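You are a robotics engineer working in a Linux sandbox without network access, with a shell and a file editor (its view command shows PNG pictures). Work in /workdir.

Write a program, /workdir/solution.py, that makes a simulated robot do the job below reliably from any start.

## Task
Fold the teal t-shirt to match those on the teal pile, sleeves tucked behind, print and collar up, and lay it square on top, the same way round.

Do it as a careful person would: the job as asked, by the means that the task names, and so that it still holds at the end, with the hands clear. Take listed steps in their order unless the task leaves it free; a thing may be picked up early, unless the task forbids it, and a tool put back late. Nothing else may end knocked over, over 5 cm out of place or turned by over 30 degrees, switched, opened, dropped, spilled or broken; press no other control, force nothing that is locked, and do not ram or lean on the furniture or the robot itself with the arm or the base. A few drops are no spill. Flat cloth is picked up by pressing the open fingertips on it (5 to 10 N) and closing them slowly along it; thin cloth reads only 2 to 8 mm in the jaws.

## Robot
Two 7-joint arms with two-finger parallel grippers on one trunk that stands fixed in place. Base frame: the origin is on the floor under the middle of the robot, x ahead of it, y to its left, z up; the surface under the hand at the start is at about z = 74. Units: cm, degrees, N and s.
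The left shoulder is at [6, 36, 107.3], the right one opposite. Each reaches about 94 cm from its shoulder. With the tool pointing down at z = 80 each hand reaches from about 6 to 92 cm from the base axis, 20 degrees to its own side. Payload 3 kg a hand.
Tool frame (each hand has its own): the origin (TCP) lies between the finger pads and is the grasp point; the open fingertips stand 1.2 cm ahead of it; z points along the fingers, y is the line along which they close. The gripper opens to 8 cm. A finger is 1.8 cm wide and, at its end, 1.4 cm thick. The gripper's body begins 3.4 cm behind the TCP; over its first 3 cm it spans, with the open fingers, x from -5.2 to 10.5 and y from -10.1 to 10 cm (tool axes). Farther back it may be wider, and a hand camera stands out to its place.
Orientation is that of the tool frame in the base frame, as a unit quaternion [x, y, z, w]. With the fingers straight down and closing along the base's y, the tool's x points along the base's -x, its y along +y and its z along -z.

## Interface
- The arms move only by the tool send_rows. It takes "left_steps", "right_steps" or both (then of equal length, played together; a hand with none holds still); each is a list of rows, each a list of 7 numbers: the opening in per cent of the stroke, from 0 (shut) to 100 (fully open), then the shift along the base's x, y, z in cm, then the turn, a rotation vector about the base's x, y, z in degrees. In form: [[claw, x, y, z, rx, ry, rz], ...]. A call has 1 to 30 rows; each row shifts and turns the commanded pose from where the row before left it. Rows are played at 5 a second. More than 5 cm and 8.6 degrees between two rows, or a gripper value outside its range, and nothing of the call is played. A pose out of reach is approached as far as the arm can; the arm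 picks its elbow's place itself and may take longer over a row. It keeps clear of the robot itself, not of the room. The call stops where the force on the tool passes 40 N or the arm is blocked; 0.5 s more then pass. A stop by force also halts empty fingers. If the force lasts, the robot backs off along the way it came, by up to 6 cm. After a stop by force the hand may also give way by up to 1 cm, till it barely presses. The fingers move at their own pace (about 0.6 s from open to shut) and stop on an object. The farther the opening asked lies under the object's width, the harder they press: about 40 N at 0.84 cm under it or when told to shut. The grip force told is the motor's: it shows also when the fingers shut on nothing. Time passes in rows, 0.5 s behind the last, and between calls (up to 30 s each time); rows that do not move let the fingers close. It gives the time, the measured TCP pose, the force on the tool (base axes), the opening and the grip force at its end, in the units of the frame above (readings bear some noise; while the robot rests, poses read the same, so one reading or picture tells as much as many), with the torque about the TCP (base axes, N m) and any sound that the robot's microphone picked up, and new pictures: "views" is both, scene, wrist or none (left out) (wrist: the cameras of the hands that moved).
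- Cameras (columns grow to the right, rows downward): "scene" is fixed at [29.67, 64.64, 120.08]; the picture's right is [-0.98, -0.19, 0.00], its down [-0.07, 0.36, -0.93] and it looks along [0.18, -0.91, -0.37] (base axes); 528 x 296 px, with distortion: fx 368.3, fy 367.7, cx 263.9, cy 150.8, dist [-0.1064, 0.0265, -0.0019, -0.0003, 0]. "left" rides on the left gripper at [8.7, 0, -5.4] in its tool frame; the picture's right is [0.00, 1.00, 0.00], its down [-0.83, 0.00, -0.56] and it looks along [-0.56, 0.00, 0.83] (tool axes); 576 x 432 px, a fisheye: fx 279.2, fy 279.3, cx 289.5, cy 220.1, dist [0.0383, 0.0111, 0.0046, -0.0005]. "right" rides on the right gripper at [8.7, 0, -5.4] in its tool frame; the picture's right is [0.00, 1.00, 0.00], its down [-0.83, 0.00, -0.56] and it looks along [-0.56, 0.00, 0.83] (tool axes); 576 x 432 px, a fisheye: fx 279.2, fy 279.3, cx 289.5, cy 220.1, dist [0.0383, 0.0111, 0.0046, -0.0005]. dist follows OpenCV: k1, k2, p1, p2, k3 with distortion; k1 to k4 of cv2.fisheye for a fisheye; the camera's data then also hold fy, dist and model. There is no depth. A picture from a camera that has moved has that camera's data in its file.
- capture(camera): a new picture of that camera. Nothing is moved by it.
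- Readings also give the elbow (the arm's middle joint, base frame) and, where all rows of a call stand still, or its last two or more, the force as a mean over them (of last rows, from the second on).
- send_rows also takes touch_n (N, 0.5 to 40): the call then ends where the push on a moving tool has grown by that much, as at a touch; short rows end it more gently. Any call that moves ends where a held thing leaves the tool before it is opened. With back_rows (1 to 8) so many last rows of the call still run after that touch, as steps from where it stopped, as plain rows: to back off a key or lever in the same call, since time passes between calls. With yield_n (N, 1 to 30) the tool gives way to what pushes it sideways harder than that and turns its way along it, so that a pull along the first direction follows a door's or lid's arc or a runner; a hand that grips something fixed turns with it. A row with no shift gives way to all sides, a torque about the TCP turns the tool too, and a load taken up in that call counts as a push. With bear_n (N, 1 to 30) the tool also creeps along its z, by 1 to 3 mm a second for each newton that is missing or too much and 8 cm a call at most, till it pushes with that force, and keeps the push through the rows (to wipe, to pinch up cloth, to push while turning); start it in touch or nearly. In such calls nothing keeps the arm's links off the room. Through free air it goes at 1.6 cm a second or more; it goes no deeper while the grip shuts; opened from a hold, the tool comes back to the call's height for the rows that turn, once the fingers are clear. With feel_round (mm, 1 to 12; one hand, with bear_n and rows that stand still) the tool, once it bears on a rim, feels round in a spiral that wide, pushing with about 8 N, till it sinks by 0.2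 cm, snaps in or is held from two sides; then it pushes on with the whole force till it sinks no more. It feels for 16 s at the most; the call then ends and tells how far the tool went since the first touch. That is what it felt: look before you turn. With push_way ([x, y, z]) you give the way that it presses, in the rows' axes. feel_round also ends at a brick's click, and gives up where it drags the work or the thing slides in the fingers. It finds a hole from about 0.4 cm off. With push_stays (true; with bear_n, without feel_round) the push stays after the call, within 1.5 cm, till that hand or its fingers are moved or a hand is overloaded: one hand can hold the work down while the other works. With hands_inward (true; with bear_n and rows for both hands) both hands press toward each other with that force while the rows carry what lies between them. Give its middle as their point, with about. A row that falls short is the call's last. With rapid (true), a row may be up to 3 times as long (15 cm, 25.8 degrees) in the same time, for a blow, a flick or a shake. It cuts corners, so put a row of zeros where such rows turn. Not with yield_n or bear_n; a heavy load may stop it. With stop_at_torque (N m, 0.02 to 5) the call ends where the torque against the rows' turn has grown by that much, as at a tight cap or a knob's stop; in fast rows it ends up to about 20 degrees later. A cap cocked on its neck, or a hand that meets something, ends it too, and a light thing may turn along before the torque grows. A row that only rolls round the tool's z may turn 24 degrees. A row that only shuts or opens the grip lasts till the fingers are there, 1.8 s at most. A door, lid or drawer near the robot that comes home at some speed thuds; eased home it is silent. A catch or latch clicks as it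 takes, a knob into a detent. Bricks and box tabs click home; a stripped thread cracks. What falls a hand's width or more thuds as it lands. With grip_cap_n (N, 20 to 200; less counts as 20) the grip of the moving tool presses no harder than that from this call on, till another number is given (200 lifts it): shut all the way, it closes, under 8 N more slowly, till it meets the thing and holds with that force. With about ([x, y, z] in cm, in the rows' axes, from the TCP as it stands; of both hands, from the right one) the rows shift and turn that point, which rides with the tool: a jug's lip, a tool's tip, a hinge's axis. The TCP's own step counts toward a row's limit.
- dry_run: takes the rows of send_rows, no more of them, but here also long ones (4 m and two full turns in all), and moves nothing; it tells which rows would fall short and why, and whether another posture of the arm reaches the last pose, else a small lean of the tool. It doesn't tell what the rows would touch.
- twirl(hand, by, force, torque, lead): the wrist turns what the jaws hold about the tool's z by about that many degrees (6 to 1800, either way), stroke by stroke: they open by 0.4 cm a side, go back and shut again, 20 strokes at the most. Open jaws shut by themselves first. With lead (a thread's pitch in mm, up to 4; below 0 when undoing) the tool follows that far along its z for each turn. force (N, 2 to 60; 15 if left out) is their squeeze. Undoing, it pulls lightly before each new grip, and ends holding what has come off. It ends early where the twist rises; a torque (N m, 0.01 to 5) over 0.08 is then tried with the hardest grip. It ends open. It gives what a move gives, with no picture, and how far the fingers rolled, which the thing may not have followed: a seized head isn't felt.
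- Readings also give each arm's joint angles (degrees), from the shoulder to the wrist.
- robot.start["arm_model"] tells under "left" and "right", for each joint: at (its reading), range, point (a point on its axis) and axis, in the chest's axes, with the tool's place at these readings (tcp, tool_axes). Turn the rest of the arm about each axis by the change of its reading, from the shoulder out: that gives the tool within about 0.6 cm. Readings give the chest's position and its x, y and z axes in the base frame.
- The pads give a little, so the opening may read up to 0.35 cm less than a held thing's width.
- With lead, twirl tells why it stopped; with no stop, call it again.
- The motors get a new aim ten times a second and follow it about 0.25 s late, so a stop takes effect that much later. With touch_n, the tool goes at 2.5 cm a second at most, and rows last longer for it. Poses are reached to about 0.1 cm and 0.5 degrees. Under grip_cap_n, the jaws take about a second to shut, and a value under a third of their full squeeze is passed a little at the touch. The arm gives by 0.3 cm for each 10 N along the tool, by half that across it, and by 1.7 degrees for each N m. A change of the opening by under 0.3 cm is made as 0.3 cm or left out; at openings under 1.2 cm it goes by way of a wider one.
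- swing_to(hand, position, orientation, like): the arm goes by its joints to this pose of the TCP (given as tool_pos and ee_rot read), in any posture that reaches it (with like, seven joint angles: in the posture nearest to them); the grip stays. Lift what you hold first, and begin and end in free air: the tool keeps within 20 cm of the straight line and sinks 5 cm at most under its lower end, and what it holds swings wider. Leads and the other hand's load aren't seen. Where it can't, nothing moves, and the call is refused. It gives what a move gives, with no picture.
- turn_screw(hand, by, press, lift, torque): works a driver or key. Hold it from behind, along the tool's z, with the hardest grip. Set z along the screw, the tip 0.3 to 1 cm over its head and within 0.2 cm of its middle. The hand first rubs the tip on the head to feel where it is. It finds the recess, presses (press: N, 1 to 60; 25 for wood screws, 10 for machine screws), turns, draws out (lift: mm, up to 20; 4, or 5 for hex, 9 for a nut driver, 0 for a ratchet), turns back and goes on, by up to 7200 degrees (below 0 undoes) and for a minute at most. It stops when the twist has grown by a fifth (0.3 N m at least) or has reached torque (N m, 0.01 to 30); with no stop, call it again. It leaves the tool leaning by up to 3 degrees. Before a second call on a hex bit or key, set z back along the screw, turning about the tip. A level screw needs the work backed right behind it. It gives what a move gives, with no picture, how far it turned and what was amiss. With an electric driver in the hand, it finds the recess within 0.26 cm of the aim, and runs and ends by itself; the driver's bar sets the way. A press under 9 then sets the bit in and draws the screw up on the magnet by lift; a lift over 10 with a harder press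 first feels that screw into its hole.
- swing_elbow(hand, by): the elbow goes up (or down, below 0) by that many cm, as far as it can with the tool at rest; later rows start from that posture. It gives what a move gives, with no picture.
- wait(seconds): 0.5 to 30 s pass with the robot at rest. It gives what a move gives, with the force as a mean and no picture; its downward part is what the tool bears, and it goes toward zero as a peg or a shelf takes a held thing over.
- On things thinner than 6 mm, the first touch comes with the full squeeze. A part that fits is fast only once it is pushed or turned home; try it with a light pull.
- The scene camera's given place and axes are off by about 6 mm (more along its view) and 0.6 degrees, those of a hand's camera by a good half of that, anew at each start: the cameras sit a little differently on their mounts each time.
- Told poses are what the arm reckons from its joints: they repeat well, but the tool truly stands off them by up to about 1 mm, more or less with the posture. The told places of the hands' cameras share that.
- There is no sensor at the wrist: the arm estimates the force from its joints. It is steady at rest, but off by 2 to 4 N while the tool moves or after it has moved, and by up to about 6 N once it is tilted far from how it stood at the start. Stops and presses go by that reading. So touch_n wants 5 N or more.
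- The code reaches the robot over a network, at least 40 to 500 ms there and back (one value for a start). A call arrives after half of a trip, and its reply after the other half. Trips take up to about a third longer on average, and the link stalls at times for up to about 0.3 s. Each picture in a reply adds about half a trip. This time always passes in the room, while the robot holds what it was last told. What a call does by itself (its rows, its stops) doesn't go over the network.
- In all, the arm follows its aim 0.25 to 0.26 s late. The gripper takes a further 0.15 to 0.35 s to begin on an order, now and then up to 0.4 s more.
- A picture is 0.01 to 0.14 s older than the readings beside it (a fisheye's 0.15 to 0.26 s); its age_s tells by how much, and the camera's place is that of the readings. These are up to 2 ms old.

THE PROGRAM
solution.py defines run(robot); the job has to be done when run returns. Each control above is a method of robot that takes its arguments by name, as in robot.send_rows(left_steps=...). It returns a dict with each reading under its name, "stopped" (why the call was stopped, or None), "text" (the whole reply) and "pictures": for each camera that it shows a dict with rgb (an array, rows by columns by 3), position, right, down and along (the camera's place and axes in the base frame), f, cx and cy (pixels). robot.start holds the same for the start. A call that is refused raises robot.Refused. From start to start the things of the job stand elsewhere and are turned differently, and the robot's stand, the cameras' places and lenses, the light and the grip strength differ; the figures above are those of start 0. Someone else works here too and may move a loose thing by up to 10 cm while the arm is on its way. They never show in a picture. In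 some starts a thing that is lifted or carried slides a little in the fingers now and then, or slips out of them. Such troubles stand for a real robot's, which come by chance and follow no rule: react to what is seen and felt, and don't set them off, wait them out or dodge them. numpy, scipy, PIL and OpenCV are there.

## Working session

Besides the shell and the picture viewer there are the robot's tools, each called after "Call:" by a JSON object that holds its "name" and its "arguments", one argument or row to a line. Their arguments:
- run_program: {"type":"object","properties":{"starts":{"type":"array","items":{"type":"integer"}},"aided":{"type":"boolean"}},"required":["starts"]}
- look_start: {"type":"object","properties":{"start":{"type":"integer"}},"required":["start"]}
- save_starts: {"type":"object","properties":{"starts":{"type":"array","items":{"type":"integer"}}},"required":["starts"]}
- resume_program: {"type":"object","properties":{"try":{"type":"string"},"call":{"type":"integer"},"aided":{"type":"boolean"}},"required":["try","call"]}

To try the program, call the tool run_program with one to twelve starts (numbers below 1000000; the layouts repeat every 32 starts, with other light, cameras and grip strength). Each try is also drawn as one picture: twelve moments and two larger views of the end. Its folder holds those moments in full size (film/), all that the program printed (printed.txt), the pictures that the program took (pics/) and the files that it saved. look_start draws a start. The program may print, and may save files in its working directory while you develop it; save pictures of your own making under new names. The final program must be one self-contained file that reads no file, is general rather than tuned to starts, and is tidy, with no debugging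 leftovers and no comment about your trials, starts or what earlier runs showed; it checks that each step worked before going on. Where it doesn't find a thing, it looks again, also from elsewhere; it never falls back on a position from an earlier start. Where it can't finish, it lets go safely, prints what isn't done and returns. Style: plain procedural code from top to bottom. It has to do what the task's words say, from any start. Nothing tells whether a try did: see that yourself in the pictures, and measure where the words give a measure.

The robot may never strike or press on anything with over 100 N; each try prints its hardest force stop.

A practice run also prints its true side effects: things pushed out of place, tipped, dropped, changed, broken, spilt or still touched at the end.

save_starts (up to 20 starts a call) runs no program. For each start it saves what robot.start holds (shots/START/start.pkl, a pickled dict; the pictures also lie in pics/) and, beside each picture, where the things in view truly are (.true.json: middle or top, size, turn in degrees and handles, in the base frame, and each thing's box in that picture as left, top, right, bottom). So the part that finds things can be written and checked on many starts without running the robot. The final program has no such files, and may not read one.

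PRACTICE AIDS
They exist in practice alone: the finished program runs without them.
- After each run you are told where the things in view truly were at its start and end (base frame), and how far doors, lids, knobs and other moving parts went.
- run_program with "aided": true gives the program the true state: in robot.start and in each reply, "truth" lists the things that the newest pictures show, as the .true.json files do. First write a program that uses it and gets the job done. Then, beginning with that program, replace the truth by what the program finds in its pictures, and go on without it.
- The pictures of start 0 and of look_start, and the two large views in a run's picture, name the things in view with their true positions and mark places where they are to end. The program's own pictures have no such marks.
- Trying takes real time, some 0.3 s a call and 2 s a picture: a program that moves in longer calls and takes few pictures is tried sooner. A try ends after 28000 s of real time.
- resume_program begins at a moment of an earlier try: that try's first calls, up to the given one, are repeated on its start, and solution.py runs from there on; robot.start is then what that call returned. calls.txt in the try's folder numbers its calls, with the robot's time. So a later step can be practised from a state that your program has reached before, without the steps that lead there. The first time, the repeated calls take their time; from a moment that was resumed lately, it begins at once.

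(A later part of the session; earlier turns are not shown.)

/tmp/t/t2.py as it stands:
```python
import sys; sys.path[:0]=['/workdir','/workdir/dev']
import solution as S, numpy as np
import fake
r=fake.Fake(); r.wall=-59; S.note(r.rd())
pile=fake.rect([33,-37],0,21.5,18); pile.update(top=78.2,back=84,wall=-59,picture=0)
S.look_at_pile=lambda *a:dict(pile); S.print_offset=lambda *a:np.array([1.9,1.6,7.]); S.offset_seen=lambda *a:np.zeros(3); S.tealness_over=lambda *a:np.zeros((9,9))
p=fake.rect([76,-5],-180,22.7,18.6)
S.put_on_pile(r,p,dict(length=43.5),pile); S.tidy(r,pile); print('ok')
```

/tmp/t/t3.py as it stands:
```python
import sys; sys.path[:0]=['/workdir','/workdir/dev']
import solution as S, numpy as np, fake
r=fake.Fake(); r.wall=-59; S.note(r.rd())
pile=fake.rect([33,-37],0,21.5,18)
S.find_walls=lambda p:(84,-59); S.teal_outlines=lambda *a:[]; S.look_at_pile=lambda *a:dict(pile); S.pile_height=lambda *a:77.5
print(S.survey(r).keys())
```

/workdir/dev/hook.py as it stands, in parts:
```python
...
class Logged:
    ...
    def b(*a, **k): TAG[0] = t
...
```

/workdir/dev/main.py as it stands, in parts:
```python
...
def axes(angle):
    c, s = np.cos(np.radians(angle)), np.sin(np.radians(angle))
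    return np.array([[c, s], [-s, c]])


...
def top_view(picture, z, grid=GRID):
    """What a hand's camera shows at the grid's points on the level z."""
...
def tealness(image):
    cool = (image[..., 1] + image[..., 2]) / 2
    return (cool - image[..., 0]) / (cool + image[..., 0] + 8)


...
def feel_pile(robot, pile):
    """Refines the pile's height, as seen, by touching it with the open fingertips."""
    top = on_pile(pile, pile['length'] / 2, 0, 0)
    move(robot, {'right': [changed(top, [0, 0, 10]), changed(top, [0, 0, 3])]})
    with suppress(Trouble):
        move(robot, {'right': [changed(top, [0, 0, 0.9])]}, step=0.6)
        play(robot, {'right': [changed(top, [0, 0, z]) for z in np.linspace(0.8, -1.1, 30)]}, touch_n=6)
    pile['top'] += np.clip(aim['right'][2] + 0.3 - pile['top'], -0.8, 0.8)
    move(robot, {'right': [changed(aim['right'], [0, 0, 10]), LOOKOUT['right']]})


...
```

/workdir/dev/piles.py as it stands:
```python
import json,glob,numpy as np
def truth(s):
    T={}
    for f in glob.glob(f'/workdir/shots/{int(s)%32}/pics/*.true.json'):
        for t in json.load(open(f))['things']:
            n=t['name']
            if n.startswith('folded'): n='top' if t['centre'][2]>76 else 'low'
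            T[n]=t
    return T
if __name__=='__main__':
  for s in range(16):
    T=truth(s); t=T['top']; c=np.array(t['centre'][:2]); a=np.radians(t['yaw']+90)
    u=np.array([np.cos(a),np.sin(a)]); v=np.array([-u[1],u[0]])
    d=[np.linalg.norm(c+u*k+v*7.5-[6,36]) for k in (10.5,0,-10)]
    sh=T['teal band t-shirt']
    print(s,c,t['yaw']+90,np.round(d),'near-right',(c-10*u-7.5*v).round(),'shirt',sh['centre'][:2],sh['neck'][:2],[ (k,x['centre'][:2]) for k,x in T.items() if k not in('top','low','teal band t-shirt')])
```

```bash
cd /workdir/dev; sed -i 's/np.linspace(0.8, -1.1, 30)/np.linspace(0.8, -1.3, 30)/' main.py; cp main.py main_v10.py; cp main.py ../solution.py; grep -n "dbg\|V\[\|truth\|open(" ../solution.py; cd /tmp/t; timeout 100 python t3.py; timeout 200 python t2.py
```

```text
dict_keys(['origin', 'angle', 'length', 'width', 'outline', 'top', 'back', 'wall'])
ok
```

Call:
{"name": "run_program", "arguments": {
  "starts": [16,17,18,19,20,21,22,23,24,25]
}}

```text
start 16: the program ran to its end; ended at 194 s after 60 calls; force stops 0; side effects: none; picture: runs/027_start16/film.png
truly, at the start (base frame, cm): teal band t-shirt middle [56.5, -2.4, 74.2], its own corners (two of the hem, then the upper outer ends) [[33.1, -18.6, 74.2], [33.6, 14.7, 74.2], [68.4, 22.6, 74.3], [67.5, -27.8, 74.3]], the middle of its top edge [76.8, -2.7, 74.2], 100% lying open; folded teal t-shirt middle [45.2, -44.4, 77.1], turned -83.0 degrees; folded teal t-shirt middle [46.4, -43.5, 75.0], turned -86.0 degrees; cleaning caddy middle [50.5, 44.0, 75.3], turned -90.0 degrees
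truly, at the end (base frame, cm): teal band t-shirt middle [45.5, -44.4, 79.6], its own corners (two of the hem, then the upper outer ends) [[54.3, -39.3, 79.2], [55.2, -46.1, 79.7], [45.5, -38.6, 79.8], [49.2, -48.3, 79.2]], the middle of its top edge [56.0, -44.0, 78.8], 26% lying open; folded teal t-shirt middle [45.3, -44.4, 77.1], turned -83.0 degrees; folded teal t-shirt middle [46.4, -43.5, 75.0], turned -86.0 degrees

start 17: the program ran to its end; ended at 184 s after 60 calls; force stops 0; side effects: none; picture: runs/027_start17/film.png
truly, at the start (base frame, cm): teal band t-shirt middle [57.4, 0.7, 74.2], its own corners (two of the hem, then the upper outer ends) [[34.4, -16.1, 74.2], [34.2, 17.2, 74.2], [68.7, 26.0, 74.3], [69.0, -24.4, 74.3]], the middle of its top edge [77.7, 0.8, 74.2], 100% lying open; folded teal t-shirt middle [54.7, -39.8, 77.1], turned -80.0 degrees; folded teal t-shirt middle [55.8, -38.7, 75.0], turned -83.0 degrees; cleaning caddy middle [45.5, 49.0, 75.3], turned -90.0 degrees
truly, at the end (base frame, cm): teal band t-shirt middle [54.5, -41.0, 79.4], its own corners (two of the hem, then the upper outer ends) [[63.5, -35.6, 79.2], [63.4, -41.2, 79.0], [55.3, -35.1, 80.2], [56.0, -45.7, 79.1]], the middle of its top edge [64.8, -38.5, 79.6], 26% lying open; folded teal t-shirt middle [54.7, -39.8, 77.1], turned -80.0 degrees; folded teal t-shirt middle [55.8, -38.7, 75.0], turned -83.0 degrees

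start 18: the program ran to its end; ended at 186 s after 60 calls; force stops 0; side effects: none; picture: runs/027_start18/film.png
truly, at the start (base frame, cm): teal band t-shirt middle [48.4, -4.3, 74.2], its own corners (two of the hem, then the upper outer ends) [[25.5, -21.3, 74.2], [25.0, 12.0, 74.2], [59.5, 21.1, 74.3], [60.2, -29.3, 74.2]], the middle of its top edge [68.7, -3.9, 74.2], 100% lying open; folded teal t-shirt middle [43.3, -46.5, 77.1], turned -69.0 degrees; folded teal t-shirt middle [44.1, -45.6, 75.0], turned -72.0 degrees; cleaning caddy middle [45.5, 39.0, 75.3], turned -90.0 degrees
truly, at the end (base frame, cm): teal band t-shirt middle [42.4, -47.2, 79.4], its own corners (two of the hem, then the upper outer ends) [[48.9, -39.6, 79.7], [52.3, -47.5, 79.1], [42.5, -42.2, 79.5], [45.5, -50.7, 79.1]], the middle of its top edge [52.7, -43.7, 78.5], 27% lying open; folded teal t-shirt middle [43.3, -46.5, 77.1], turned -69.0 degrees; folded teal t-shirt middle [44.1, -45.6, 75.0], turned -72.0 degrees

start 19: the program ran to its end; ended at 184 s after 59 calls; force stops 0; side effects: none; picture: runs/027_start19/film.png
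truly, at the start (base frame, cm): teal band t-shirt middle [55.0, -3.3, 74.2], its own corners (two of the hem, then the upper outer ends) [[32.5, -20.7, 74.2], [31.3, 12.6, 74.2], [65.6, 22.4, 74.3], [67.4, -28.1, 74.3]], the middle of its top edge [75.3, -2.5, 74.2], 100% lying open; folded teal t-shirt middle [50.2, -45.2, 77.1], turned -97.0 degrees; folded teal t-shirt middle [51.2, -45.5, 75.0], turned -100.0 degrees; cleaning caddy middle [50.5, 44.0, 75.3], turned -90.0 degrees
truly, at the end (base frame, cm): teal band t-shirt middle [50.0, -45.6, 79.3], its own corners (two of the hem, then the upper outer ends) [[59.1, -43.5, 79.1], [58.5, -50.1, 79.2], [53.1, -40.9, 79.7], [53.9, -49.9, 79.1]], the middle of its top edge [60.9, -48.7, 78.5], 27% lying open; folded teal t-shirt middle [50.2, -45.2, 77.1], turned -97.0 degrees; folded teal t-shirt middle [51.2, -45.5, 75.0], turned -100.0 degrees

start 20: the program ran to its end; ended at 204 s after 60 calls; force stops 0; side effects: none; picture: runs/027_start20/film.png
truly, at the start (base frame, cm): teal band t-shirt middle [52.8, 9.8, 74.2], its own corners (two of the hem, then the upper outer ends) [[29.7, -6.9, 74.2], [29.6, 26.4, 74.2], [64.2, 35.1, 74.3], [64.4, -15.4, 74.3]], the middle of its top edge [73.1, 9.9, 74.2], 100% lying open; folded teal t-shirt middle [54.2, -33.8, 77.1], turned -84.0 degrees; folded teal t-shirt middle [55.4, -33.0, 75.0], turned -87.0 degrees; cleaning caddy middle [45.5, 54.0, 75.3], turned -90.0 degrees
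truly, at the end (base frame, cm): teal band t-shirt middle [53.6, -34.4, 79.3], its own corners (two of the hem, then the upper outer ends) [[62.4, -30.2, 79.5], [63.3, -37.6, 79.1], [54.5, -29.1, 79.8], [56.7, -38.5, 79.1]], the middle of its top edge [64.4, -33.9, 78.5], 27% lying open; folded teal t-shirt middle [54.2, -33.8, 77.1], turned -84.0 degrees; folded teal t-shirt middle [55.4, -33.0, 75.0], turned -87.0 degrees

start 21: the program ran to its end; ended at 205 s after 61 calls; force stops 1, the hardest at 40 N; side effects: none; picture: runs/027_start21/film.png
truly, at the start (base frame, cm): teal band t-shirt middle [56.4, 5.8, 74.2], its own corners (two of the hem, then the upper outer ends) [[34.0, -11.9, 74.2], [32.5, 21.4, 74.2], [66.7, 31.6, 74.3], [69.0, -18.9, 74.3]], the middle of its top edge [76.7, 6.7, 74.2], 100% lying open; folded teal t-shirt middle [47.8, -40.4, 77.1], turned -62.0 degrees; folded teal t-shirt middle [48.4, -39.9, 75.0], turned -65.0 degrees; cleaning caddy middle [45.6, 49.0, 75.3], turned -90.0 degrees
truly, at the end (base frame, cm): teal band t-shirt middle [46.7, -41.0, 79.6], its own corners (two of the hem, then the upper outer ends) [[53.0, -32.9, 79.2], [57.0, -40.5, 79.4], [46.7, -36.4, 80.4], [50.0, -43.0, 79.0]], the middle of its top edge [56.0, -36.5, 79.3], 26% lying open; folded teal t-shirt middle [47.8, -40.4, 77.1], turned -62.0 degrees; folded teal t-shirt middle [48.4, -39.9, 75.0], turned -65.0 degrees

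start 22: the program ran to its end; ended at 186 s after 61 calls; force stops 1, the hardest at 40 N; side effects: none; picture: runs/027_start22/film.png
truly, at the start (base frame, cm): teal band t-shirt middle [55.0, 5.7, 74.2], its own corners (two of the hem, then the upper outer ends) [[30.4, -8.6, 74.2], [33.6, 24.5, 74.2], [68.9, 29.8, 74.3], [64.0, -20.5, 74.3]], the middle of its top edge [75.2, 3.8, 74.2], 100% lying open; cleaning caddy middle [45.6, 49.0, 75.3], turned -90.0 degrees; folded teal t-shirt middle [40.5, -35.1, 77.1], turned -81.0 degrees; folded teal t-shirt middle [41.7, -34.0, 75.0], turned -84.0 degrees
truly, at the end (base frame, cm): teal band t-shirt middle [39.7, -35.4, 79.3], its own corners (two of the hem, then the upper outer ends) [[48.8, -31.3, 79.2], [49.6, -37.7, 79.9], [41.7, -30.1, 79.7], [40.5, -40.6, 79.1]], the middle of its top edge [50.5, -33.7, 78.3], 27% lying open; folded teal t-shirt middle [40.5, -35.1, 77.1], turned -81.0 degrees; folded teal t-shirt middle [41.7, -34.0, 75.0], turned -84.0 degrees

start 23: the program ran to its end; ended at 204 s after 60 calls; force stops 0; side effects: none; picture: runs/027_start23/film.png
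truly, at the start (base frame, cm): teal band t-shirt middle [56.3, 2.4, 74.2], its own corners (two of the hem, then the upper outer ends) [[36.8, -18.4, 74.2], [30.3, 14.3, 74.2], [62.7, 29.4, 74.3], [72.5, -20.1, 74.3]], the middle of its top edge [76.2, 6.4, 74.2], 100% lying open; folded teal t-shirt middle [43.0, -35.1, 77.1], turned -85.0 degrees; folded teal t-shirt middle [44.2, -34.3, 75.0], turned -87.0 degrees; cleaning caddy middle [45.5, 49.0, 75.3], turned -90.0 degrees
truly, at the end (base frame, cm): teal band t-shirt middle [42.4, -35.3, 79.4], its own corners (two of the hem, then the upper outer ends) [[50.6, -30.1, 79.1], [52.0, -38.1, 79.2], [45.2, -31.5, 79.3], [44.0, -40.3, 79.1]], the middle of its top edge [53.7, -34.8, 78.3], 27% lying open; folded teal t-shirt middle [43.1, -35.1, 77.1], turned -85.0 degrees; folded teal t-shirt middle [44.3, -34.3, 75.0], turned -87.0 degrees

start 24: the program ran to its end; ended at 195 s after 61 calls; force stops 1, the hardest at 40 N; side effects: none; picture: runs/027_start24/film.png
truly, at the start (base frame, cm): teal band t-shirt middle [56.8, -0.1, 74.2], its own corners (two of the hem, then the upper outer ends) [[35.4, -18.9, 74.2], [32.2, 14.2, 74.2], [65.8, 26.1, 74.3], [70.7, -24.1, 74.3]], the middle of its top edge [77.0, 1.8, 74.2], 100% lying open; folded teal t-shirt middle [47.3, -40.1, 77.1], turned -91.0 degrees; folded teal t-shirt middle [48.3, -39.9, 75.0], turned -94.0 degrees; cleaning caddy middle [45.5, 49.0, 75.3], turned -90.0 degrees
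truly, at the end (base frame, cm): teal band t-shirt middle [48.0, -40.2, 79.3], its own corners (two of the hem, then the upper outer ends) [[57.9, -37.2, 79.2], [56.7, -43.6, 79.1], [50.0, -35.5, 79.5], [50.1, -45.5, 79.1]], the middle of its top edge [58.7, -40.8, 79.4], 27% lying open; folded teal t-shirt middle [47.3, -40.1, 77.1], turned -91.0 degrees; folded teal t-shirt middle [48.3, -39.9, 75.0], turned -94.0 degrees

start 25: the program ran to its end; ended at 203 s after 60 calls; force stops 0; side effects: none; picture: runs/027_start25/film.png
truly, at the start (base frame, cm): teal band t-shirt middle [54.5, 1.5, 74.2], its own corners (two of the hem, then the upper outer ends) [[32.4, -16.4, 74.2], [30.4, 16.8, 74.2], [64.5, 27.4, 74.3], [67.4, -23.0, 74.3]], the middle of its top edge [74.8, 2.7, 74.2], 100% lying open; folded teal t-shirt middle [46.5, -38.8, 77.1], turned -67.0 degrees; folded teal t-shirt middle [47.3, -38.1, 75.0], turned -69.0 degrees; cleaning caddy middle [45.6, 49.0, 75.3], turned -90.0 degrees
truly, at the end (base frame, cm): teal band t-shirt middle [46.3, -38.7, 79.4], its own corners (two of the hem, then the upper outer ends) [[53.5, -32.9, 79.1], [55.9, -38.0, 79.4], [45.4, -34.3, 79.5], [50.8, -41.8, 79.2]], the middle of its top edge [56.7, -35.5, 78.6], 27% lying open; folded teal t-shirt middle [46.5, -38.8, 77.1], turned -67.0 degrees; folded teal t-shirt middle [47.3, -38.1, 75.0], turned -69.0 degrees
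```

```bash
cd /workdir/runs/027_start17; ls . pics film; cat printed.txt; cat /workdir/dev/res3.py; tail -5 calls.txt; cat pics/$(ls pics | grep json | tail -1) | head -c 900
```

```text
.:
calls.txt
film
film.png
pics
printed.txt
solution.py

film:
00_0s.png
01_12s.png
02_30s.png
03_42s.png
04_54s.png
05_72s.png
06_87s.png
07_106s.png
08_123s.png
09_140s.png
10_174s.png
11_184s.png

pics:
000_left.json
000_left.png
000_right.json
000_right.png
000_scene.json
000_scene.png
001_left.json
001_left.png
001_right.json
001_right.png
002_right.json
002_right.png
004_right.json
004_right.png
011_left.json
011_left.png
012_left.json
012_left.png
012_right.json
012_right.png
021_left.json
021_left.png
022_left.json
022_left.png
022_right.json
022_right.png
031_left.json
031_left.png
035_left.json
035_left.png
035_right.json
035_right.png
047_left.json
047_left.png
058_left.json
058_left.png
060_right.json
060_right.png
064_left.json
064_left.png
064_right.json
064_right.png
068_left.json
068_left.png
068_right.json
068_right.png
070_left.json
070_left.png
070_right.json
070_right.png
079_right.json
079_right.png
084_right.json
084_right.png
# laid results, 6 a row
import sys,subprocess,cv2,numpy as np
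run,st,S=sys.argv[1],sys.argv[2],sys.argv[3:]
rows=[]
for i in range(0,len(S),6):
    subprocess.run(['python','res.py',run,st]+S[i:i+6]); im=cv2.imread('/workdir/pics/m.png'); rows.append(np.pad(im,((0,0),(0,1920-im.shape[1]),(0,0))))
cv2.imwrite('/workdir/pics/m.png',np.vstack(rows))
56 174.3 s send_rows
57 176.9 s send_rows
58 180.6 s send_rows
59 181.9 s send_rows
60 184.2 s send_rows
{"position": [55.18, -40.54, 119.04], "right": [0.0009, 1.0, -0.002], "down": [0.9762, -0.0005, 0.2169], "along": [0.2169, -0.0021, -0.9762], "f": 279.2, "cx": 289.5, "cy": 220.1, "fy": 279.3, "dist": [0.0383, 0.0111, 0.0046, -0.0005], "model": "fisheye", "age_s": 0.213}
```

View /workdir/runs/027_start17/film.png

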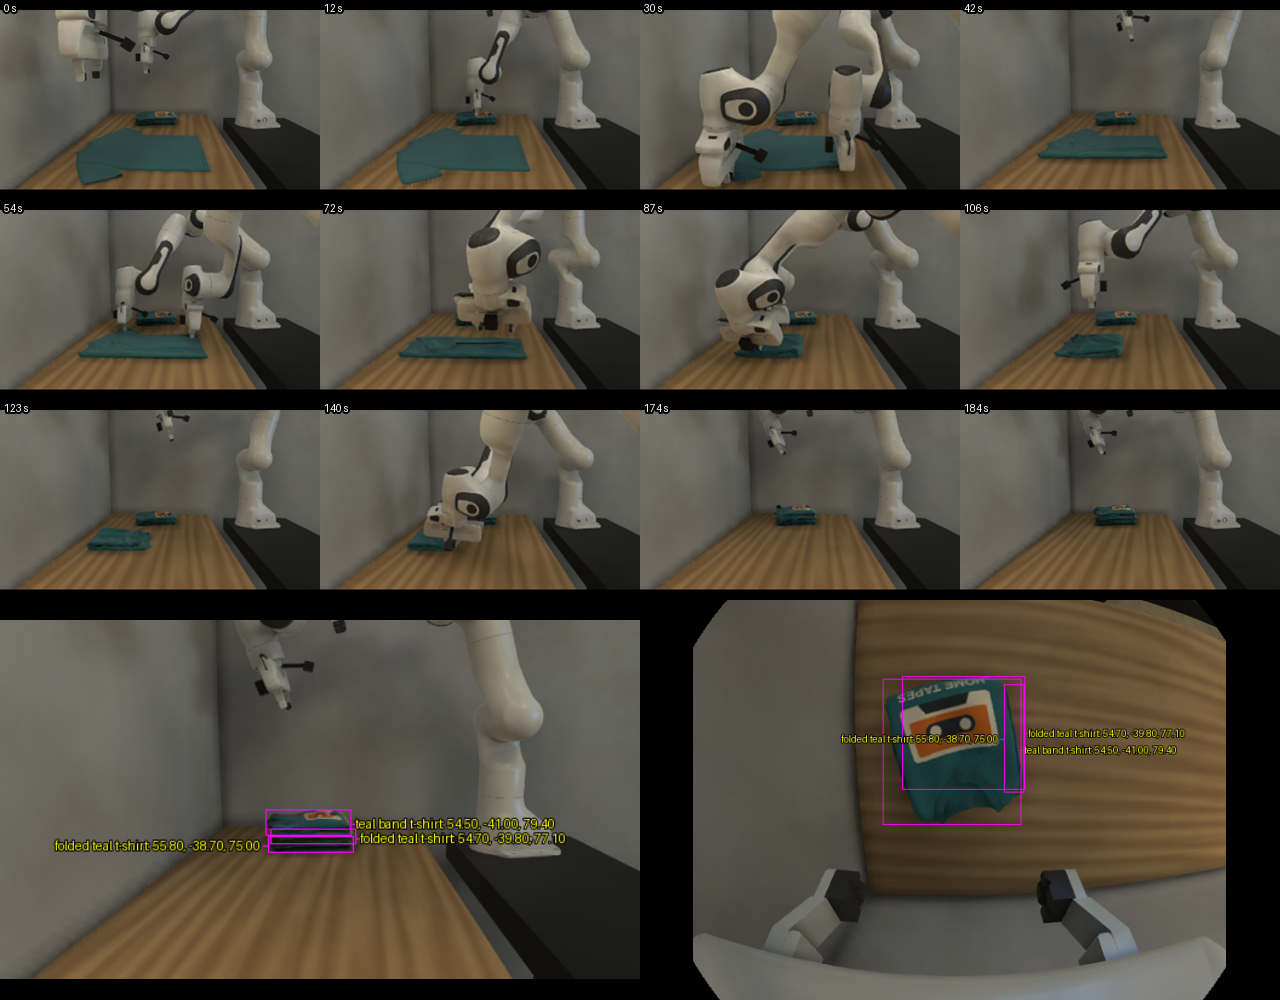

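```bash
cd /workdir/dev; cat > judge.py <<'P'
# sheet of unaided results: pile before, and the last picture, with the pile's true box
import sys,glob,json,cv2,numpy as np
import main as M
P={16:(45.2,-44.4,-83),17:(54.7,-39.8,-80),18:(43.3,-46.5,-69),19:(50.2,-45.2,-97),20:(54.2,-33.8,-84),21:(47.8,-40.4,-62),22:(40.5,-35.1,-81),23:(43.0,-35.1,-85),24:(47.3,-40.1,-91),25:(46.5,-38.8,-67)}
try: P.update({int(k):v for k,v in json.load(open('piles_more.json')).items()})
except FileNotFoundError: pass
import piles
for s in range(16):
    t=piles.truth(s)['top']; P[s]=(*t['centre'][:2],t['yaw'])
def load(f):
    p={k:np.array(v) if isinstance(v,list) else v for k,v in json.load(open(f[:-4]+'.json')).items()}; p['rgb']=cv2.imread(f)[:,:,::-1].copy(); return p
run,S=sys.argv[1],[int(s) for s in sys.argv[2:]]
K=12; N=384; tiles=[]
for s in S:
    x,y,a=P[s%32]; A=M.axes(a+90); d=f'../runs/{run}_start{s}'
    r,c=np.mgrid[:N,:N]; uv=np.dstack([(N/2-r)/K,(N/2-c)/K]); grid=np.array([x,y])+uv@A
    fs=sorted(glob.glob(d+'/pics/*_right.png'))
    out=[]
    for f,z in ((fs[2],77.4),(fs[-1],79.6)):
        im=M.top_view(load(f),z,grid); t=M.tealness(im)
        m=(t>0.5*np.median(t[t>0.18])+0.5*np.median(t[t<-0.08])).astype('u1'); m=cv2.morphologyEx(m,cv2.MORPH_OPEN,np.ones((3,3)))
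        cs=[q for q in cv2.findContours(m,0,1)[0] if cv2.contourArea(q)>2000]; h=cv2.convexHull(np.vstack(cs))[:,0]
        q=(N/2-h[:,::-1])/K; out.append((q.min(0),q.max(0)))
    im=np.clip(im*min(2.2,150/np.median(im.max(-1))),0,255).astype('u1')[:,:,::-1].copy()
    cv2.rectangle(im,(int(N/2-9.45*K),int(N/2-11.45*K)),(int(N/2+9.45*K),int(N/2+11.45*K)),(0,255,255),1)
    cv2.putText(im,str(s),(5,20),0,0.7,(255,255,255),2); tiles.append(im)
    (a0,a1),(b0,b1)=out
    print(s,'pile u %.1f..%.1f v %.1f..%.1f | end u %.1f..%.1f v %.1f..%.1f'%(a0[0],a1[0],a0[1],a1[1],b0[0],b1[0],b0[1],b1[1]),open(d+'/printed.txt').read()[:200])
W=5 if len(S)<=10 else 4
tiles+=[tiles[0]*0]*(-len(tiles)%W)
cv2.imwrite('/workdir/pics/m.png',np.vstack([np.hstack(tiles[i:i+W]) for i in range(0,len(tiles),W)]))
P
python judge.py 027 16 17 18 19 20 21 22 23 24 25
```

```text
16 pile u -10.5..10.8 v -9.2..8.8 | end u -10.2..12.1 v -9.8..8.8 
17 pile u -10.4..16.0 v -9.4..16.0 | end u -10.2..11.4 v -11.2..7.8 
18 pile u -11.0..10.3 v -9.2..8.8 | end u -11.7..10.7 v -10.4..8.9 
19 pile u -10.5..10.6 v -9.2..8.6 | end u -10.2..11.5 v -10.2..8.8 
20 pile u -11.2..10.3 v -9.0..9.1 | end u -11.4..10.7 v -10.2..9.1 
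21 pile u -11.1..10.3 v -9.3..8.8 | end u -12.1..10.1 v -10.2..9.4 
22 pile u -10.8..10.5 v -9.2..8.8 | end u -10.8..11.1 v -9.9..9.0 
23 pile u -10.7..10.6 v -9.0..8.9 | end u -10.6..11.3 v -10.0..9.3 
24 pile u -10.8..10.9 v -8.9..9.1 | end u -10.2..12.8 v -9.8..9.4 
25 pile u -10.1..10.9 v -8.5..9.3 | end u -9.8..12.2 v -8.5..9.4 
```

View /workdir/pics/m.png

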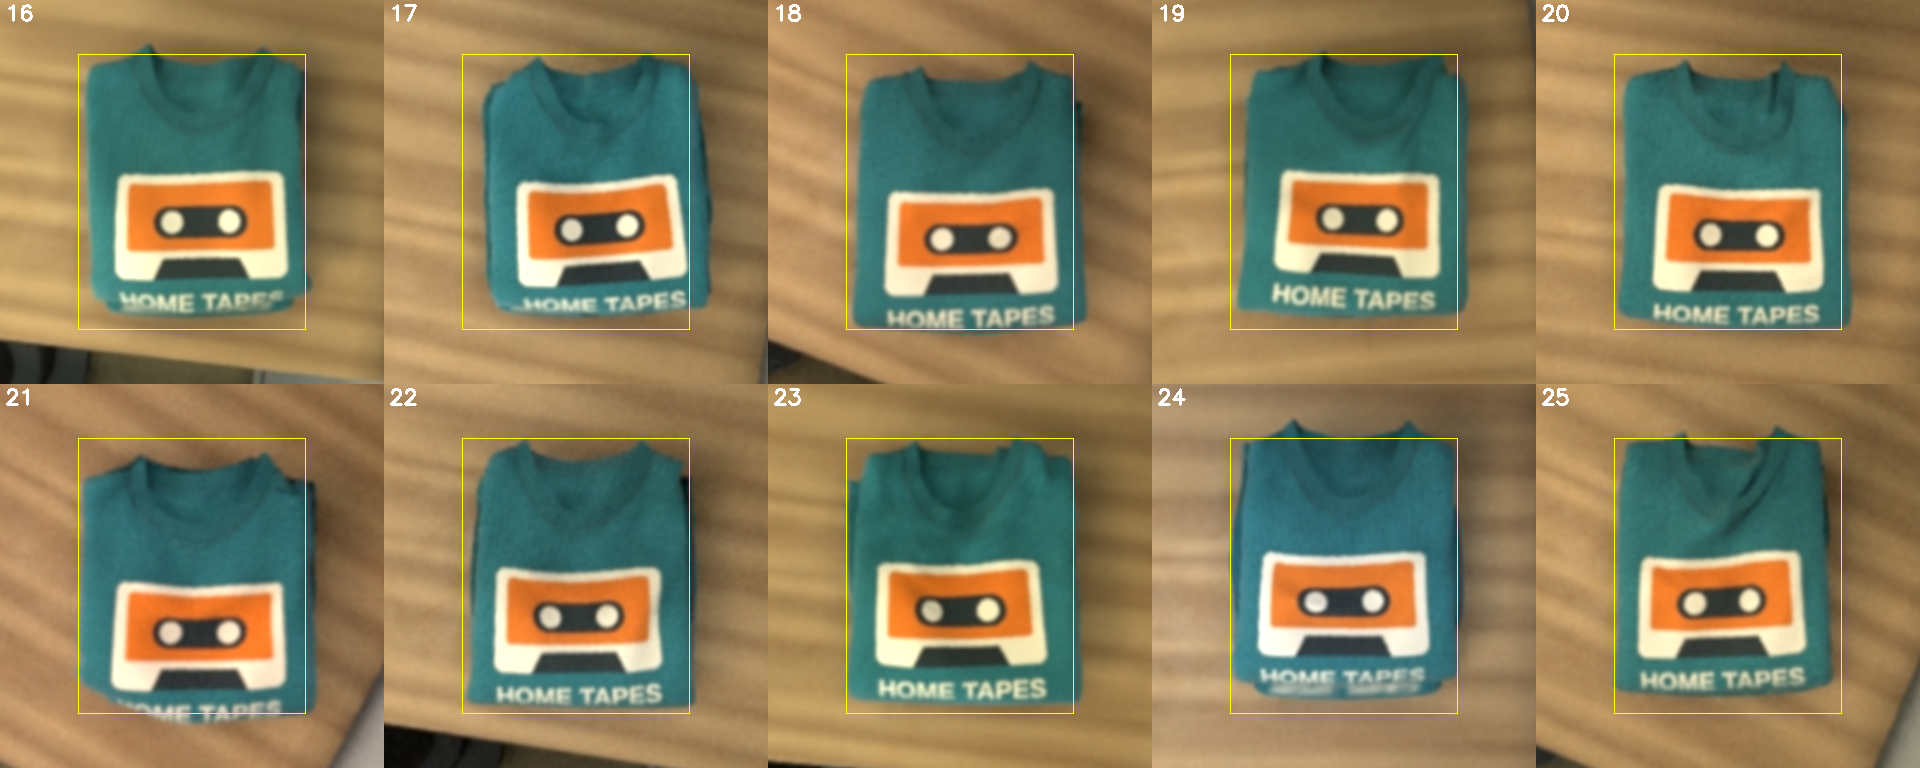

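```bash
cd /workdir/dev; tail -1 ../runs/024_start7/truth.txt; grep twist ../runs/024_start7/truth.txt | head -1; python -c "
import piles,json; print(json.dumps(piles.truth(7)['top']))"; cat meas2.py; python - <<'P'
import json
for s in [8,4,40,36,10,13,1,5,7,15,12]:
    T=[json.loads(l) for l in open('../runs/024_start%d/truth.txt'%s)]
    a=[q[2] for q in T if q[1]=='twist'][0]; b=[q[2] for q in T if q[1]=='done'][-1]
    print(s,{k:(a[k],b[k]) for k in a if k in('size','top_z','open','flat','lying_open','share')})
P
```

```text
[67, "done", {"name": "teal band t-shirt", "centre": [42.9, -36.6, 79.4], "corners": [[32.7, -45.1, 78.7], [50.8, -47.2, 78.8], [54.2, -29.4, 78.5], [35.3, -26.5, 79.9]], "top_z": 81.9, "own_corners": [[53.0, -33.6, 79.2], [51.1, -40.7, 79.1], [45.6, -32.1, 79.5], [42.9, -40.4, 79.1]], "lies_open": 0.28, "neck": [53.6, -38.3, 78.5]}]
[40, "twist", {"name": "teal band t-shirt", "centre": [66.2, -4.3, 75.1], "corners": [[54.3, 4.4, 74.7], [54.6, -13.8, 74.6], [76.7, -13.5, 75.5], [75.0, 5.1, 75.6]], "top_z": 77.6, "own_corners": [[57.2, -0.6, 74.7], [58.1, -8.2, 75.0], [63.0, -0.3, 75.1], [63.1, -7.9, 75.2]], "lies_open": 0.31, "neck": [53.8, -4.7, 74.2]}]
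{"name": "folded teal t-shirt", "centre": [43.4, -36.1, 77.1], "size": [18.9, 22.9, 2.1], "yaw": -99.0, "tilt": 0, "foot_top_z": [76.1, 78.2], "box": [-45, 15, 19, 132]}
import sys,json,numpy as np
def dims(T):
    c=np.array(T['corners'])[:,:2]; n=np.array(T['neck'][:2]); d=np.linalg.norm(c-n,axis=1); k=c[np.argsort(d)[2:]]; m=k.mean(0)
    v=(k[0]-k[1])/np.linalg.norm(k[0]-k[1]); u=np.array([v[1],-v[0]]); u*=np.sign((n-m)@u)
    h=(np.array(T['own_corners'])[:2,:2]-m)@u
    return 'neck %.1f far %.1f hem %.1f e %.1f w %.1f'%((n-m)@u,((c[np.argsort(d)[:2]]-m)@u).mean(),h.mean(),(n-m)@u-h.mean(),np.linalg.norm(k[0]-k[1]))
run,tag=sys.argv[1:3]
for s in sys.argv[3:]:
    T=[json.loads(l) for l in open('../runs/%s_start%s/truth.txt'%(run,s))]
    print(s,dims([q[2] for q in T if q[1]=='twist'][0]),'|',dims([q[2] for q in T if q[1]==tag][-1]))
8 {'top_z': (78.3, 81.5)}
4 {'top_z': (77.9, 81.6)}
40 {'top_z': (78.2, 81.9)}
36 {'top_z': (77.6, 81.6)}
10 {'top_z': (77.9, 81.6)}
13 {'top_z': (77.3, 81.6)}
1 {'top_z': (77.3, 82.2)}
5 {'top_z': (78.0, 81.8)}
7 {'top_z': (77.6, 81.9)}
15 {'top_z': (77.7, 81.6)}
12 {'top_z': (77.5, 81.8)}
```

View /workdir/pics/m2.png

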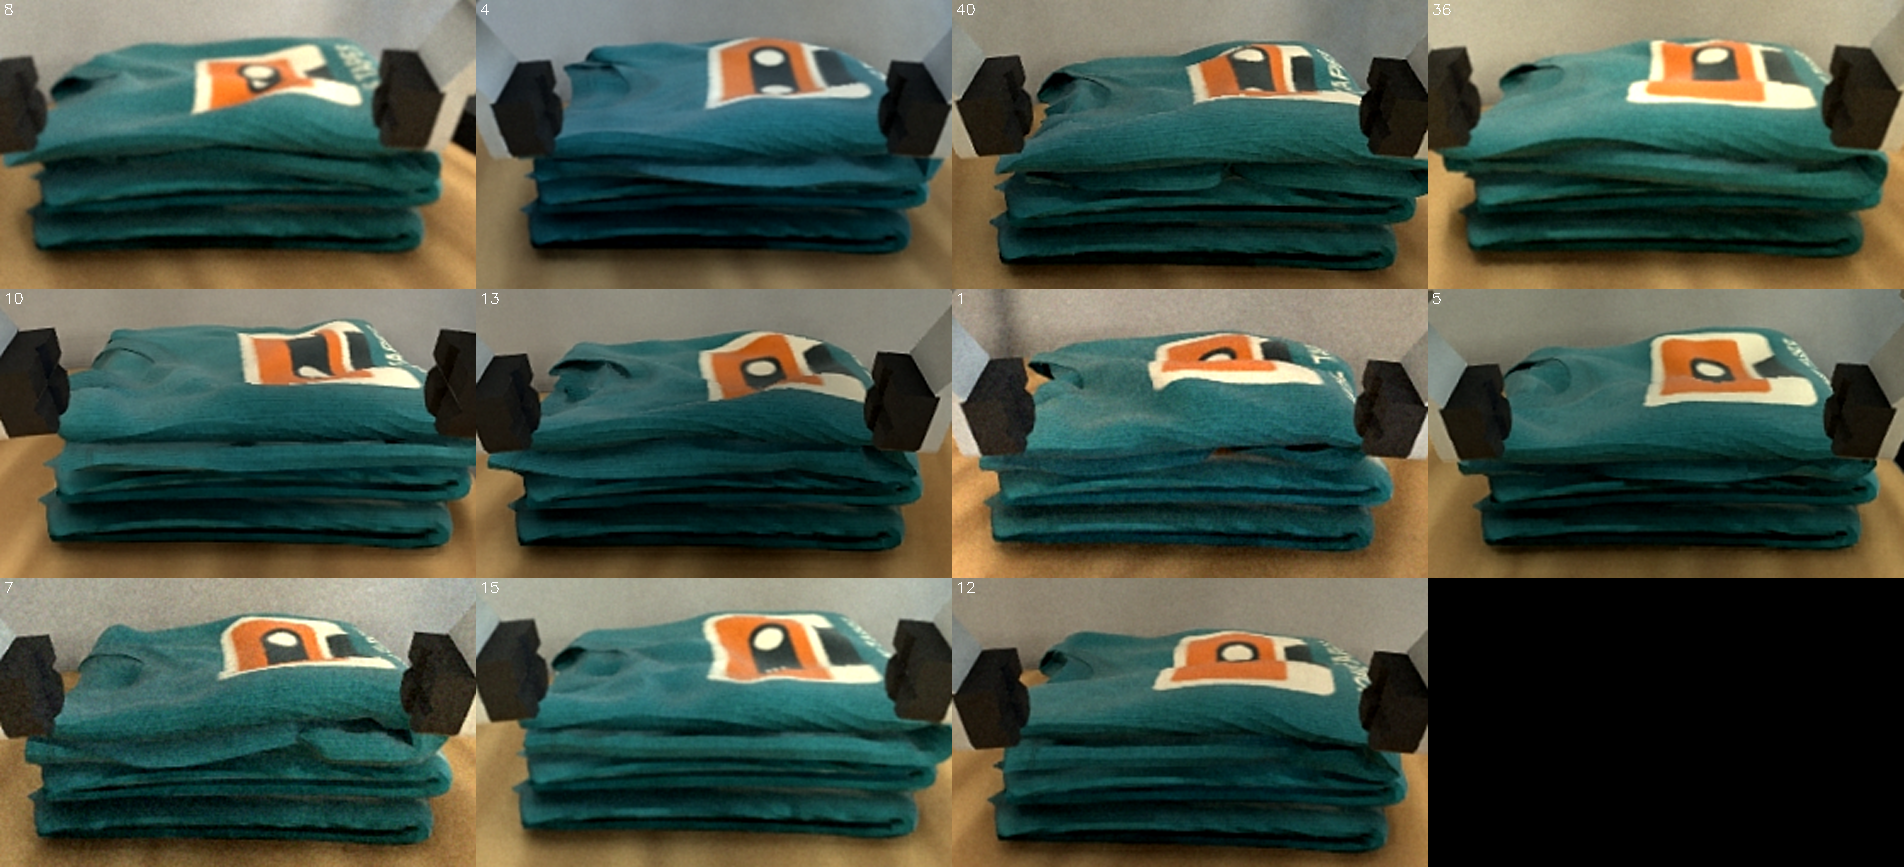

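Call:
{"name": "run_program", "arguments": {
  "starts": [26,27,28,29,30,31,104729,250013,377777,512345,731006,999331]
}}

```text
start 26: the program ran to its end; ended at 190 s after 60 calls; force stops 0; side effects: none; picture: runs/028_start26/film.png
truly, at the start (base frame, cm): teal band t-shirt middle [53.6, 0.0, 74.2], its own corners (two of the hem, then the upper outer ends) [[32.6, -19.3, 74.2], [28.6, 13.8, 74.2], [62.0, 26.4, 74.3], [68.0, -23.7, 74.3]], the middle of its top edge [73.7, 2.4, 74.2], 100% lying open; folded teal t-shirt middle [51.4, -44.5, 77.1], turned -77.0 degrees; folded teal t-shirt middle [52.5, -43.3, 75.0], turned -80.0 degrees; cleaning caddy middle [45.5, 44.0, 75.3], turned -90.0 degrees
truly, at the end (base frame, cm): teal band t-shirt middle [50.6, -44.7, 79.5], its own corners (two of the hem, then the upper outer ends) [[58.7, -39.1, 79.4], [59.6, -45.6, 79.1], [51.8, -40.2, 79.6], [54.5, -49.1, 79.1]], the middle of its top edge [61.5, -42.6, 78.3], 27% lying open; folded teal t-shirt middle [51.4, -44.5, 77.1], turned -77.0 degrees; folded teal t-shirt middle [52.5, -43.3, 75.0], turned -80.0 degrees

start 27: the program ran to its end; ended at 222 s after 82 calls; force stops 0; side effects: none; picture: runs/028_start27/film.png
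truly, at the start (base frame, cm): teal band t-shirt middle [53.6, 4.0, 74.2], its own corners (two of the hem, then the upper outer ends) [[35.7, -18.2, 74.2], [26.8, 13.9, 74.2], [58.0, 31.3, 74.3], [71.4, -17.3, 74.3]], the middle of its top edge [73.1, 9.3, 74.2], 100% lying open; folded teal t-shirt middle [42.8, -38.2, 77.1], turned -62.0 degrees; folded teal t-shirt middle [43.4, -37.7, 75.0], turned -65.0 degrees; cleaning caddy middle [45.6, 49.0, 75.3], turned -90.0 degrees
truly, at the end (base frame, cm): teal band t-shirt middle [44.3, -37.8, 79.4], its own corners (two of the hem, then the upper outer ends) [[50.5, -31.6, 79.0], [52.0, -37.4, 79.1], [46.9, -32.0, 79.6], [46.6, -42.4, 79.1]], the middle of its top edge [53.5, -31.8, 76.0], 27% lying open; folded teal t-shirt middle [42.8, -38.1, 77.1], turned -62.0 degrees; folded teal t-shirt middle [43.4, -37.7, 75.0], turned -65.0 degrees
Not done, the shirt does not lie folded on the pile: the shirt does not lie square on the pile

start 28: the program ran to its end; ended at 183 s after 61 calls; force stops 0; side effects: none; picture: runs/028_start28/film.png
truly, at the start (base frame, cm): teal band t-shirt middle [53.9, 6.3, 74.2], its own corners (two of the hem, then the upper outer ends) [[28.3, -6.2, 74.2], [33.8, 26.6, 74.2], [69.4, 29.3, 74.3], [61.0, -20.5, 74.3]], the middle of its top edge [73.9, 2.9, 74.2], 100% lying open; folded teal t-shirt middle [48.1, -39.4, 77.1], turned -62.0 degrees; cleaning caddy middle [45.5, 49.0, 75.3], turned -90.0 degrees; folded teal t-shirt middle [48.8, -38.9, 75.0], turned -64.0 degrees
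truly, at the end (base frame, cm): teal band t-shirt middle [47.6, -39.4, 79.3], its own corners (two of the hem, then the upper outer ends) [[53.9, -32.6, 79.1], [57.1, -39.4, 79.0], [48.8, -34.2, 79.5], [52.9, -41.9, 79.1]], the middle of its top edge [58.0, -33.5, 78.1], 29% lying open; folded teal t-shirt middle [48.1, -39.4, 77.1], turned -62.0 degrees; folded teal t-shirt middle [48.8, -38.9, 75.0], turned -64.0 degrees

start 29: the program ran to its end; ended at 201 s after 63 calls; force stops 0; side effects: none; picture: runs/028_start29/film.png
truly, at the start (base frame, cm): teal band t-shirt middle [53.3, -0.4, 74.2], its own corners (two of the hem, then the upper outer ends) [[34.4, -21.8, 74.2], [27.0, 10.6, 74.2], [58.9, 26.7, 74.3], [70.1, -22.5, 74.3]], the middle of its top edge [73.1, 4.1, 74.2], 100% lying open; folded teal t-shirt middle [50.0, -45.9, 77.1], turned -111.0 degrees; folded teal t-shirt middle [50.9, -45.5, 75.0], turned -114.0 degrees; cleaning caddy middle [45.5, 44.0, 75.3], turned -90.0 degrees
truly, at the end (base frame, cm): teal band t-shirt middle [50.3, -45.9, 79.6], its own corners (two of the hem, then the upper outer ends) [[60.6, -46.4, 79.2], [58.2, -51.4, 79.5], [53.8, -41.5, 80.5], [49.1, -49.3, 79.5]], the middle of its top edge [60.3, -49.3, 79.4], 25% lying open; folded teal t-shirt middle [50.0, -45.9, 77.1], turned -111.0 degrees; folded teal t-shirt middle [50.9, -45.5, 75.0], turned -114.0 degrees

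start 30: the program ran to its end; ended at 179 s after 60 calls; force stops 0; side effects: none; picture: runs/028_start30/film.png
truly, at the start (base frame, cm): teal band t-shirt middle [53.0, 9.6, 74.2], its own corners (two of the hem, then the upper outer ends) [[32.8, -10.6, 74.2], [27.5, 22.3, 74.2], [60.2, 36.4, 74.3], [68.4, -13.4, 74.3]], the middle of its top edge [73.0, 12.9, 74.2], 100% lying open; cleaning caddy middle [45.5, 54.0, 75.3], turned -90.0 degrees; folded teal t-shirt middle [40.1, -34.9, 77.1], turned -84.0 degrees; folded teal t-shirt middle [41.3, -34.0, 75.0], turned -86.0 degrees
truly, at the end (base frame, cm): teal band t-shirt middle [40.1, -33.9, 79.7], its own corners (two of the hem, then the upper outer ends) [[49.8, -29.0, 79.2], [51.2, -36.1, 79.7], [41.0, -26.9, 80.0], [41.2, -39.9, 79.1]], the middle of its top edge [50.5, -32.4, 79.6], 25% lying open; folded teal t-shirt middle [40.1, -34.9, 77.1], turned -84.0 degrees; folded teal t-shirt middle [41.3, -34.0, 75.0], turned -86.0 degrees

start 31: the program ran to its end; ended at 189 s after 60 calls; force stops 0; side effects: none; picture: runs/028_start31/film.png
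truly, at the start (base frame, cm): teal band t-shirt middle [52.4, 6.2, 74.2], its own corners (two of the hem, then the upper outer ends) [[29.1, -10.3, 74.2], [29.4, 23.0, 74.2], [64.0, 31.3, 74.3], [63.7, -19.1, 74.3]], the middle of its top edge [72.7, 6.1, 74.2], 100% lying open; folded teal t-shirt middle [40.3, -41.2, 77.1], turned -79.0 degrees; folded teal t-shirt middle [41.4, -40.0, 75.0], turned -82.0 degrees; cleaning caddy middle [45.6, 49.0, 75.3], turned -90.0 degrees
truly, at the end (base frame, cm): teal band t-shirt middle [40.2, -40.7, 79.4], its own corners (two of the hem, then the upper outer ends) [[49.6, -35.3, 79.2], [50.3, -42.6, 79.3], [40.1, -36.4, 79.7], [42.6, -43.3, 78.6]], the middle of its top edge [51.0, -39.9, 78.8], 27% lying open; folded teal t-shirt middle [40.3, -41.2, 77.1], turned -79.0 degrees; folded teal t-shirt middle [41.4, -40.0, 75.0], turned -82.0 degrees

start 104729: the program ran to its end; ended at 185 s after 60 calls; force stops 0; side effects: none; picture: runs/028_start104729/film.png
truly, at the start (base frame, cm): teal band t-shirt middle [54.5, 1.6, 74.2], its own corners (two of the hem, then the upper outer ends) [[32.4, -16.4, 74.2], [30.4, 16.8, 74.2], [64.5, 27.4, 74.3], [67.4, -23.0, 74.3]], the middle of its top edge [74.8, 2.7, 74.2], 100% lying open; folded teal t-shirt middle [46.5, -38.8, 77.1], turned -67.0 degrees; folded teal t-shirt middle [47.3, -38.1, 75.0], turned -69.0 degrees; cleaning caddy middle [45.5, 49.0, 75.3], turned -90.0 degrees
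truly, at the end (base frame, cm): teal band t-shirt middle [45.7, -39.0, 79.3], its own corners (two of the hem, then the upper outer ends) [[53.1, -32.0, 78.9], [54.8, -39.2, 79.2], [46.1, -34.1, 79.9], [50.3, -40.5, 79.4]], the middle of its top edge [56.2, -34.8, 78.3], 28% lying open; folded teal t-shirt middle [46.5, -38.8, 77.1], turned -67.0 degrees; folded teal t-shirt middle [47.3, -38.1, 75.0], turned -69.0 degrees

start 250013: the program ran to its end; ended at 206 s after 62 calls; force stops 0; side effects: none; picture: runs/028_start250013/film.png
truly, at the start (base frame, cm): teal band t-shirt middle [53.3, -0.4, 74.2], its own corners (two of the hem, then the upper outer ends) [[34.4, -21.8, 74.2], [27.0, 10.6, 74.2], [58.9, 26.7, 74.3], [70.1, -22.5, 74.3]], the middle of its top edge [73.1, 4.1, 74.2], 100% lying open; folded teal t-shirt middle [50.0, -45.9, 77.1], turned -111.0 degrees; folded teal t-shirt middle [50.9, -45.5, 75.0], turned -114.0 degrees; cleaning caddy middle [45.5, 44.0, 75.3], turned -90.0 degrees
truly, at the end (base frame, cm): teal band t-shirt middle [49.7, -46.6, 79.3], its own corners (two of the hem, then the upper outer ends) [[59.8, -47.8, 79.3], [56.7, -52.7, 79.2], [53.2, -42.3, 79.5], [51.5, -52.3, 79.0]], the middle of its top edge [57.1, -50.5, 81.3], 25% lying open; folded teal t-shirt middle [50.0, -45.9, 77.1], turned -111.0 degrees; folded teal t-shirt middle [50.9, -45.5, 75.0], turned -114.0 degrees

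start 377777: the program ran to its end; ended at 188 s after 60 calls; force stops 0; side effects: none; picture: runs/028_start377777/film.png
truly, at the start (base frame, cm): teal band t-shirt middle [57.4, 0.7, 74.2], its own corners (two of the hem, then the upper outer ends) [[34.4, -16.1, 74.2], [34.2, 17.2, 74.2], [68.7, 26.0, 74.3], [69.0, -24.4, 74.3]], the middle of its top edge [77.7, 0.8, 74.2], 100% lying open; folded teal t-shirt middle [54.7, -39.8, 77.1], turned -80.0 degrees; folded teal t-shirt middle [55.8, -38.7, 75.0], turned -83.0 degrees; cleaning caddy middle [45.5, 49.0, 75.3], turned -90.0 degrees
truly, at the end (base frame, cm): teal band t-shirt middle [54.2, -39.6, 79.4], its own corners (two of the hem, then the upper outer ends) [[64.0, -35.5, 79.3], [63.6, -41.9, 79.3], [54.2, -33.3, 80.1], [56.7, -43.2, 78.9]], the middle of its top edge [64.1, -38.5, 78.8], 26% lying open; folded teal t-shirt middle [54.7, -39.8, 77.1], turned -80.0 degrees; folded teal t-shirt middle [55.8, -38.7, 75.0], turned -83.0 degrees

start 512345: the program ran to its end; ended at 183 s after 60 calls; force stops 0; side effects: none; picture: runs/028_start512345/film.png
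truly, at the start (base frame, cm): teal band t-shirt middle [54.5, 1.6, 74.2], its own corners (two of the hem, then the upper outer ends) [[32.4, -16.4, 74.2], [30.4, 16.8, 74.2], [64.5, 27.4, 74.3], [67.4, -23.0, 74.3]], the middle of its top edge [74.8, 2.7, 74.2], 100% lying open; folded teal t-shirt middle [46.5, -38.8, 77.1], turned -67.0 degrees; folded teal t-shirt middle [47.3, -38.1, 75.0], turned -69.0 degrees; cleaning caddy middle [45.5, 49.0, 75.3], turned -90.0 degrees
truly, at the end (base frame, cm): teal band t-shirt middle [46.7, -38.5, 79.4], its own corners (two of the hem, then the upper outer ends) [[55.0, -31.7, 79.2], [56.6, -37.5, 79.5], [46.5, -32.2, 79.8], [48.2, -43.1, 79.4]], the middle of its top edge [56.3, -33.6, 79.0], 26% lying open; folded teal t-shirt middle [46.5, -38.8, 77.1], turned -67.0 degrees; folded teal t-shirt middle [47.3, -38.1, 75.0], turned -69.0 degrees

start 731006: the program ran to its end; ended at 181 s after 59 calls; force stops 0; side effects: none; picture: runs/028_start731006/film.png
truly, at the start (base frame, cm): teal band t-shirt middle [53.0, 9.6, 74.2], its own corners (two of the hem, then the upper outer ends) [[32.8, -10.6, 74.2], [27.5, 22.3, 74.2], [60.2, 36.4, 74.3], [68.4, -13.4, 74.3]], the middle of its top edge [73.0, 12.9, 74.2], 100% lying open; cleaning caddy middle [45.5, 54.0, 75.3], turned -90.0 degrees; folded teal t-shirt middle [40.1, -34.9, 77.1], turned -84.0 degrees; folded teal t-shirt middle [41.3, -34.0, 75.0], turned -86.0 degrees
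truly, at the end (base frame, cm): teal band t-shirt middle [39.1, -35.0, 79.3], its own corners (two of the hem, then the upper outer ends) [[47.9, -30.3, 79.8], [49.2, -37.2, 79.2], [40.3, -29.9, 79.8], [42.3, -40.3, 79.2]], the middle of its top edge [49.8, -34.0, 79.3], 27% lying open; folded teal t-shirt middle [40.1, -34.9, 77.1], turned -84.0 degrees; folded teal t-shirt middle [41.3, -34.0, 75.0], turned -86.0 degrees

start 999331: the program ran to its end; ended at 189 s after 60 calls; force stops 0; side effects: none; picture: runs/028_start999331/film.png
truly, at the start (base frame, cm): teal band t-shirt middle [53.7, 6.5, 74.2], its own corners (two of the hem, then the upper outer ends) [[35.5, -15.5, 74.2], [27.1, 16.7, 74.2], [58.4, 33.8, 74.3], [71.2, -15.0, 74.3]], the middle of its top edge [73.3, 11.6, 74.2], 100% lying open; folded teal t-shirt middle [43.5, -38.2, 77.1], turned -103.0 degrees; folded teal t-shirt middle [44.4, -38.2, 75.0], turned -105.0 degrees; cleaning caddy middle [45.5, 49.0, 75.3], turned -90.0 degrees
truly, at the end (base frame, cm): teal band t-shirt middle [42.8, -38.5, 79.4], its own corners (two of the hem, then the upper outer ends) [[53.2, -37.1, 79.2], [51.2, -44.1, 79.1], [45.8, -33.9, 79.5], [42.7, -43.6, 79.2]], the middle of its top edge [52.9, -42.1, 78.8], 27% lying open; folded teal t-shirt middle [43.5, -38.2, 77.1], turned -103.0 degrees; folded teal t-shirt middle [44.4, -38.2, 75.0], turned -105.0 degrees
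```

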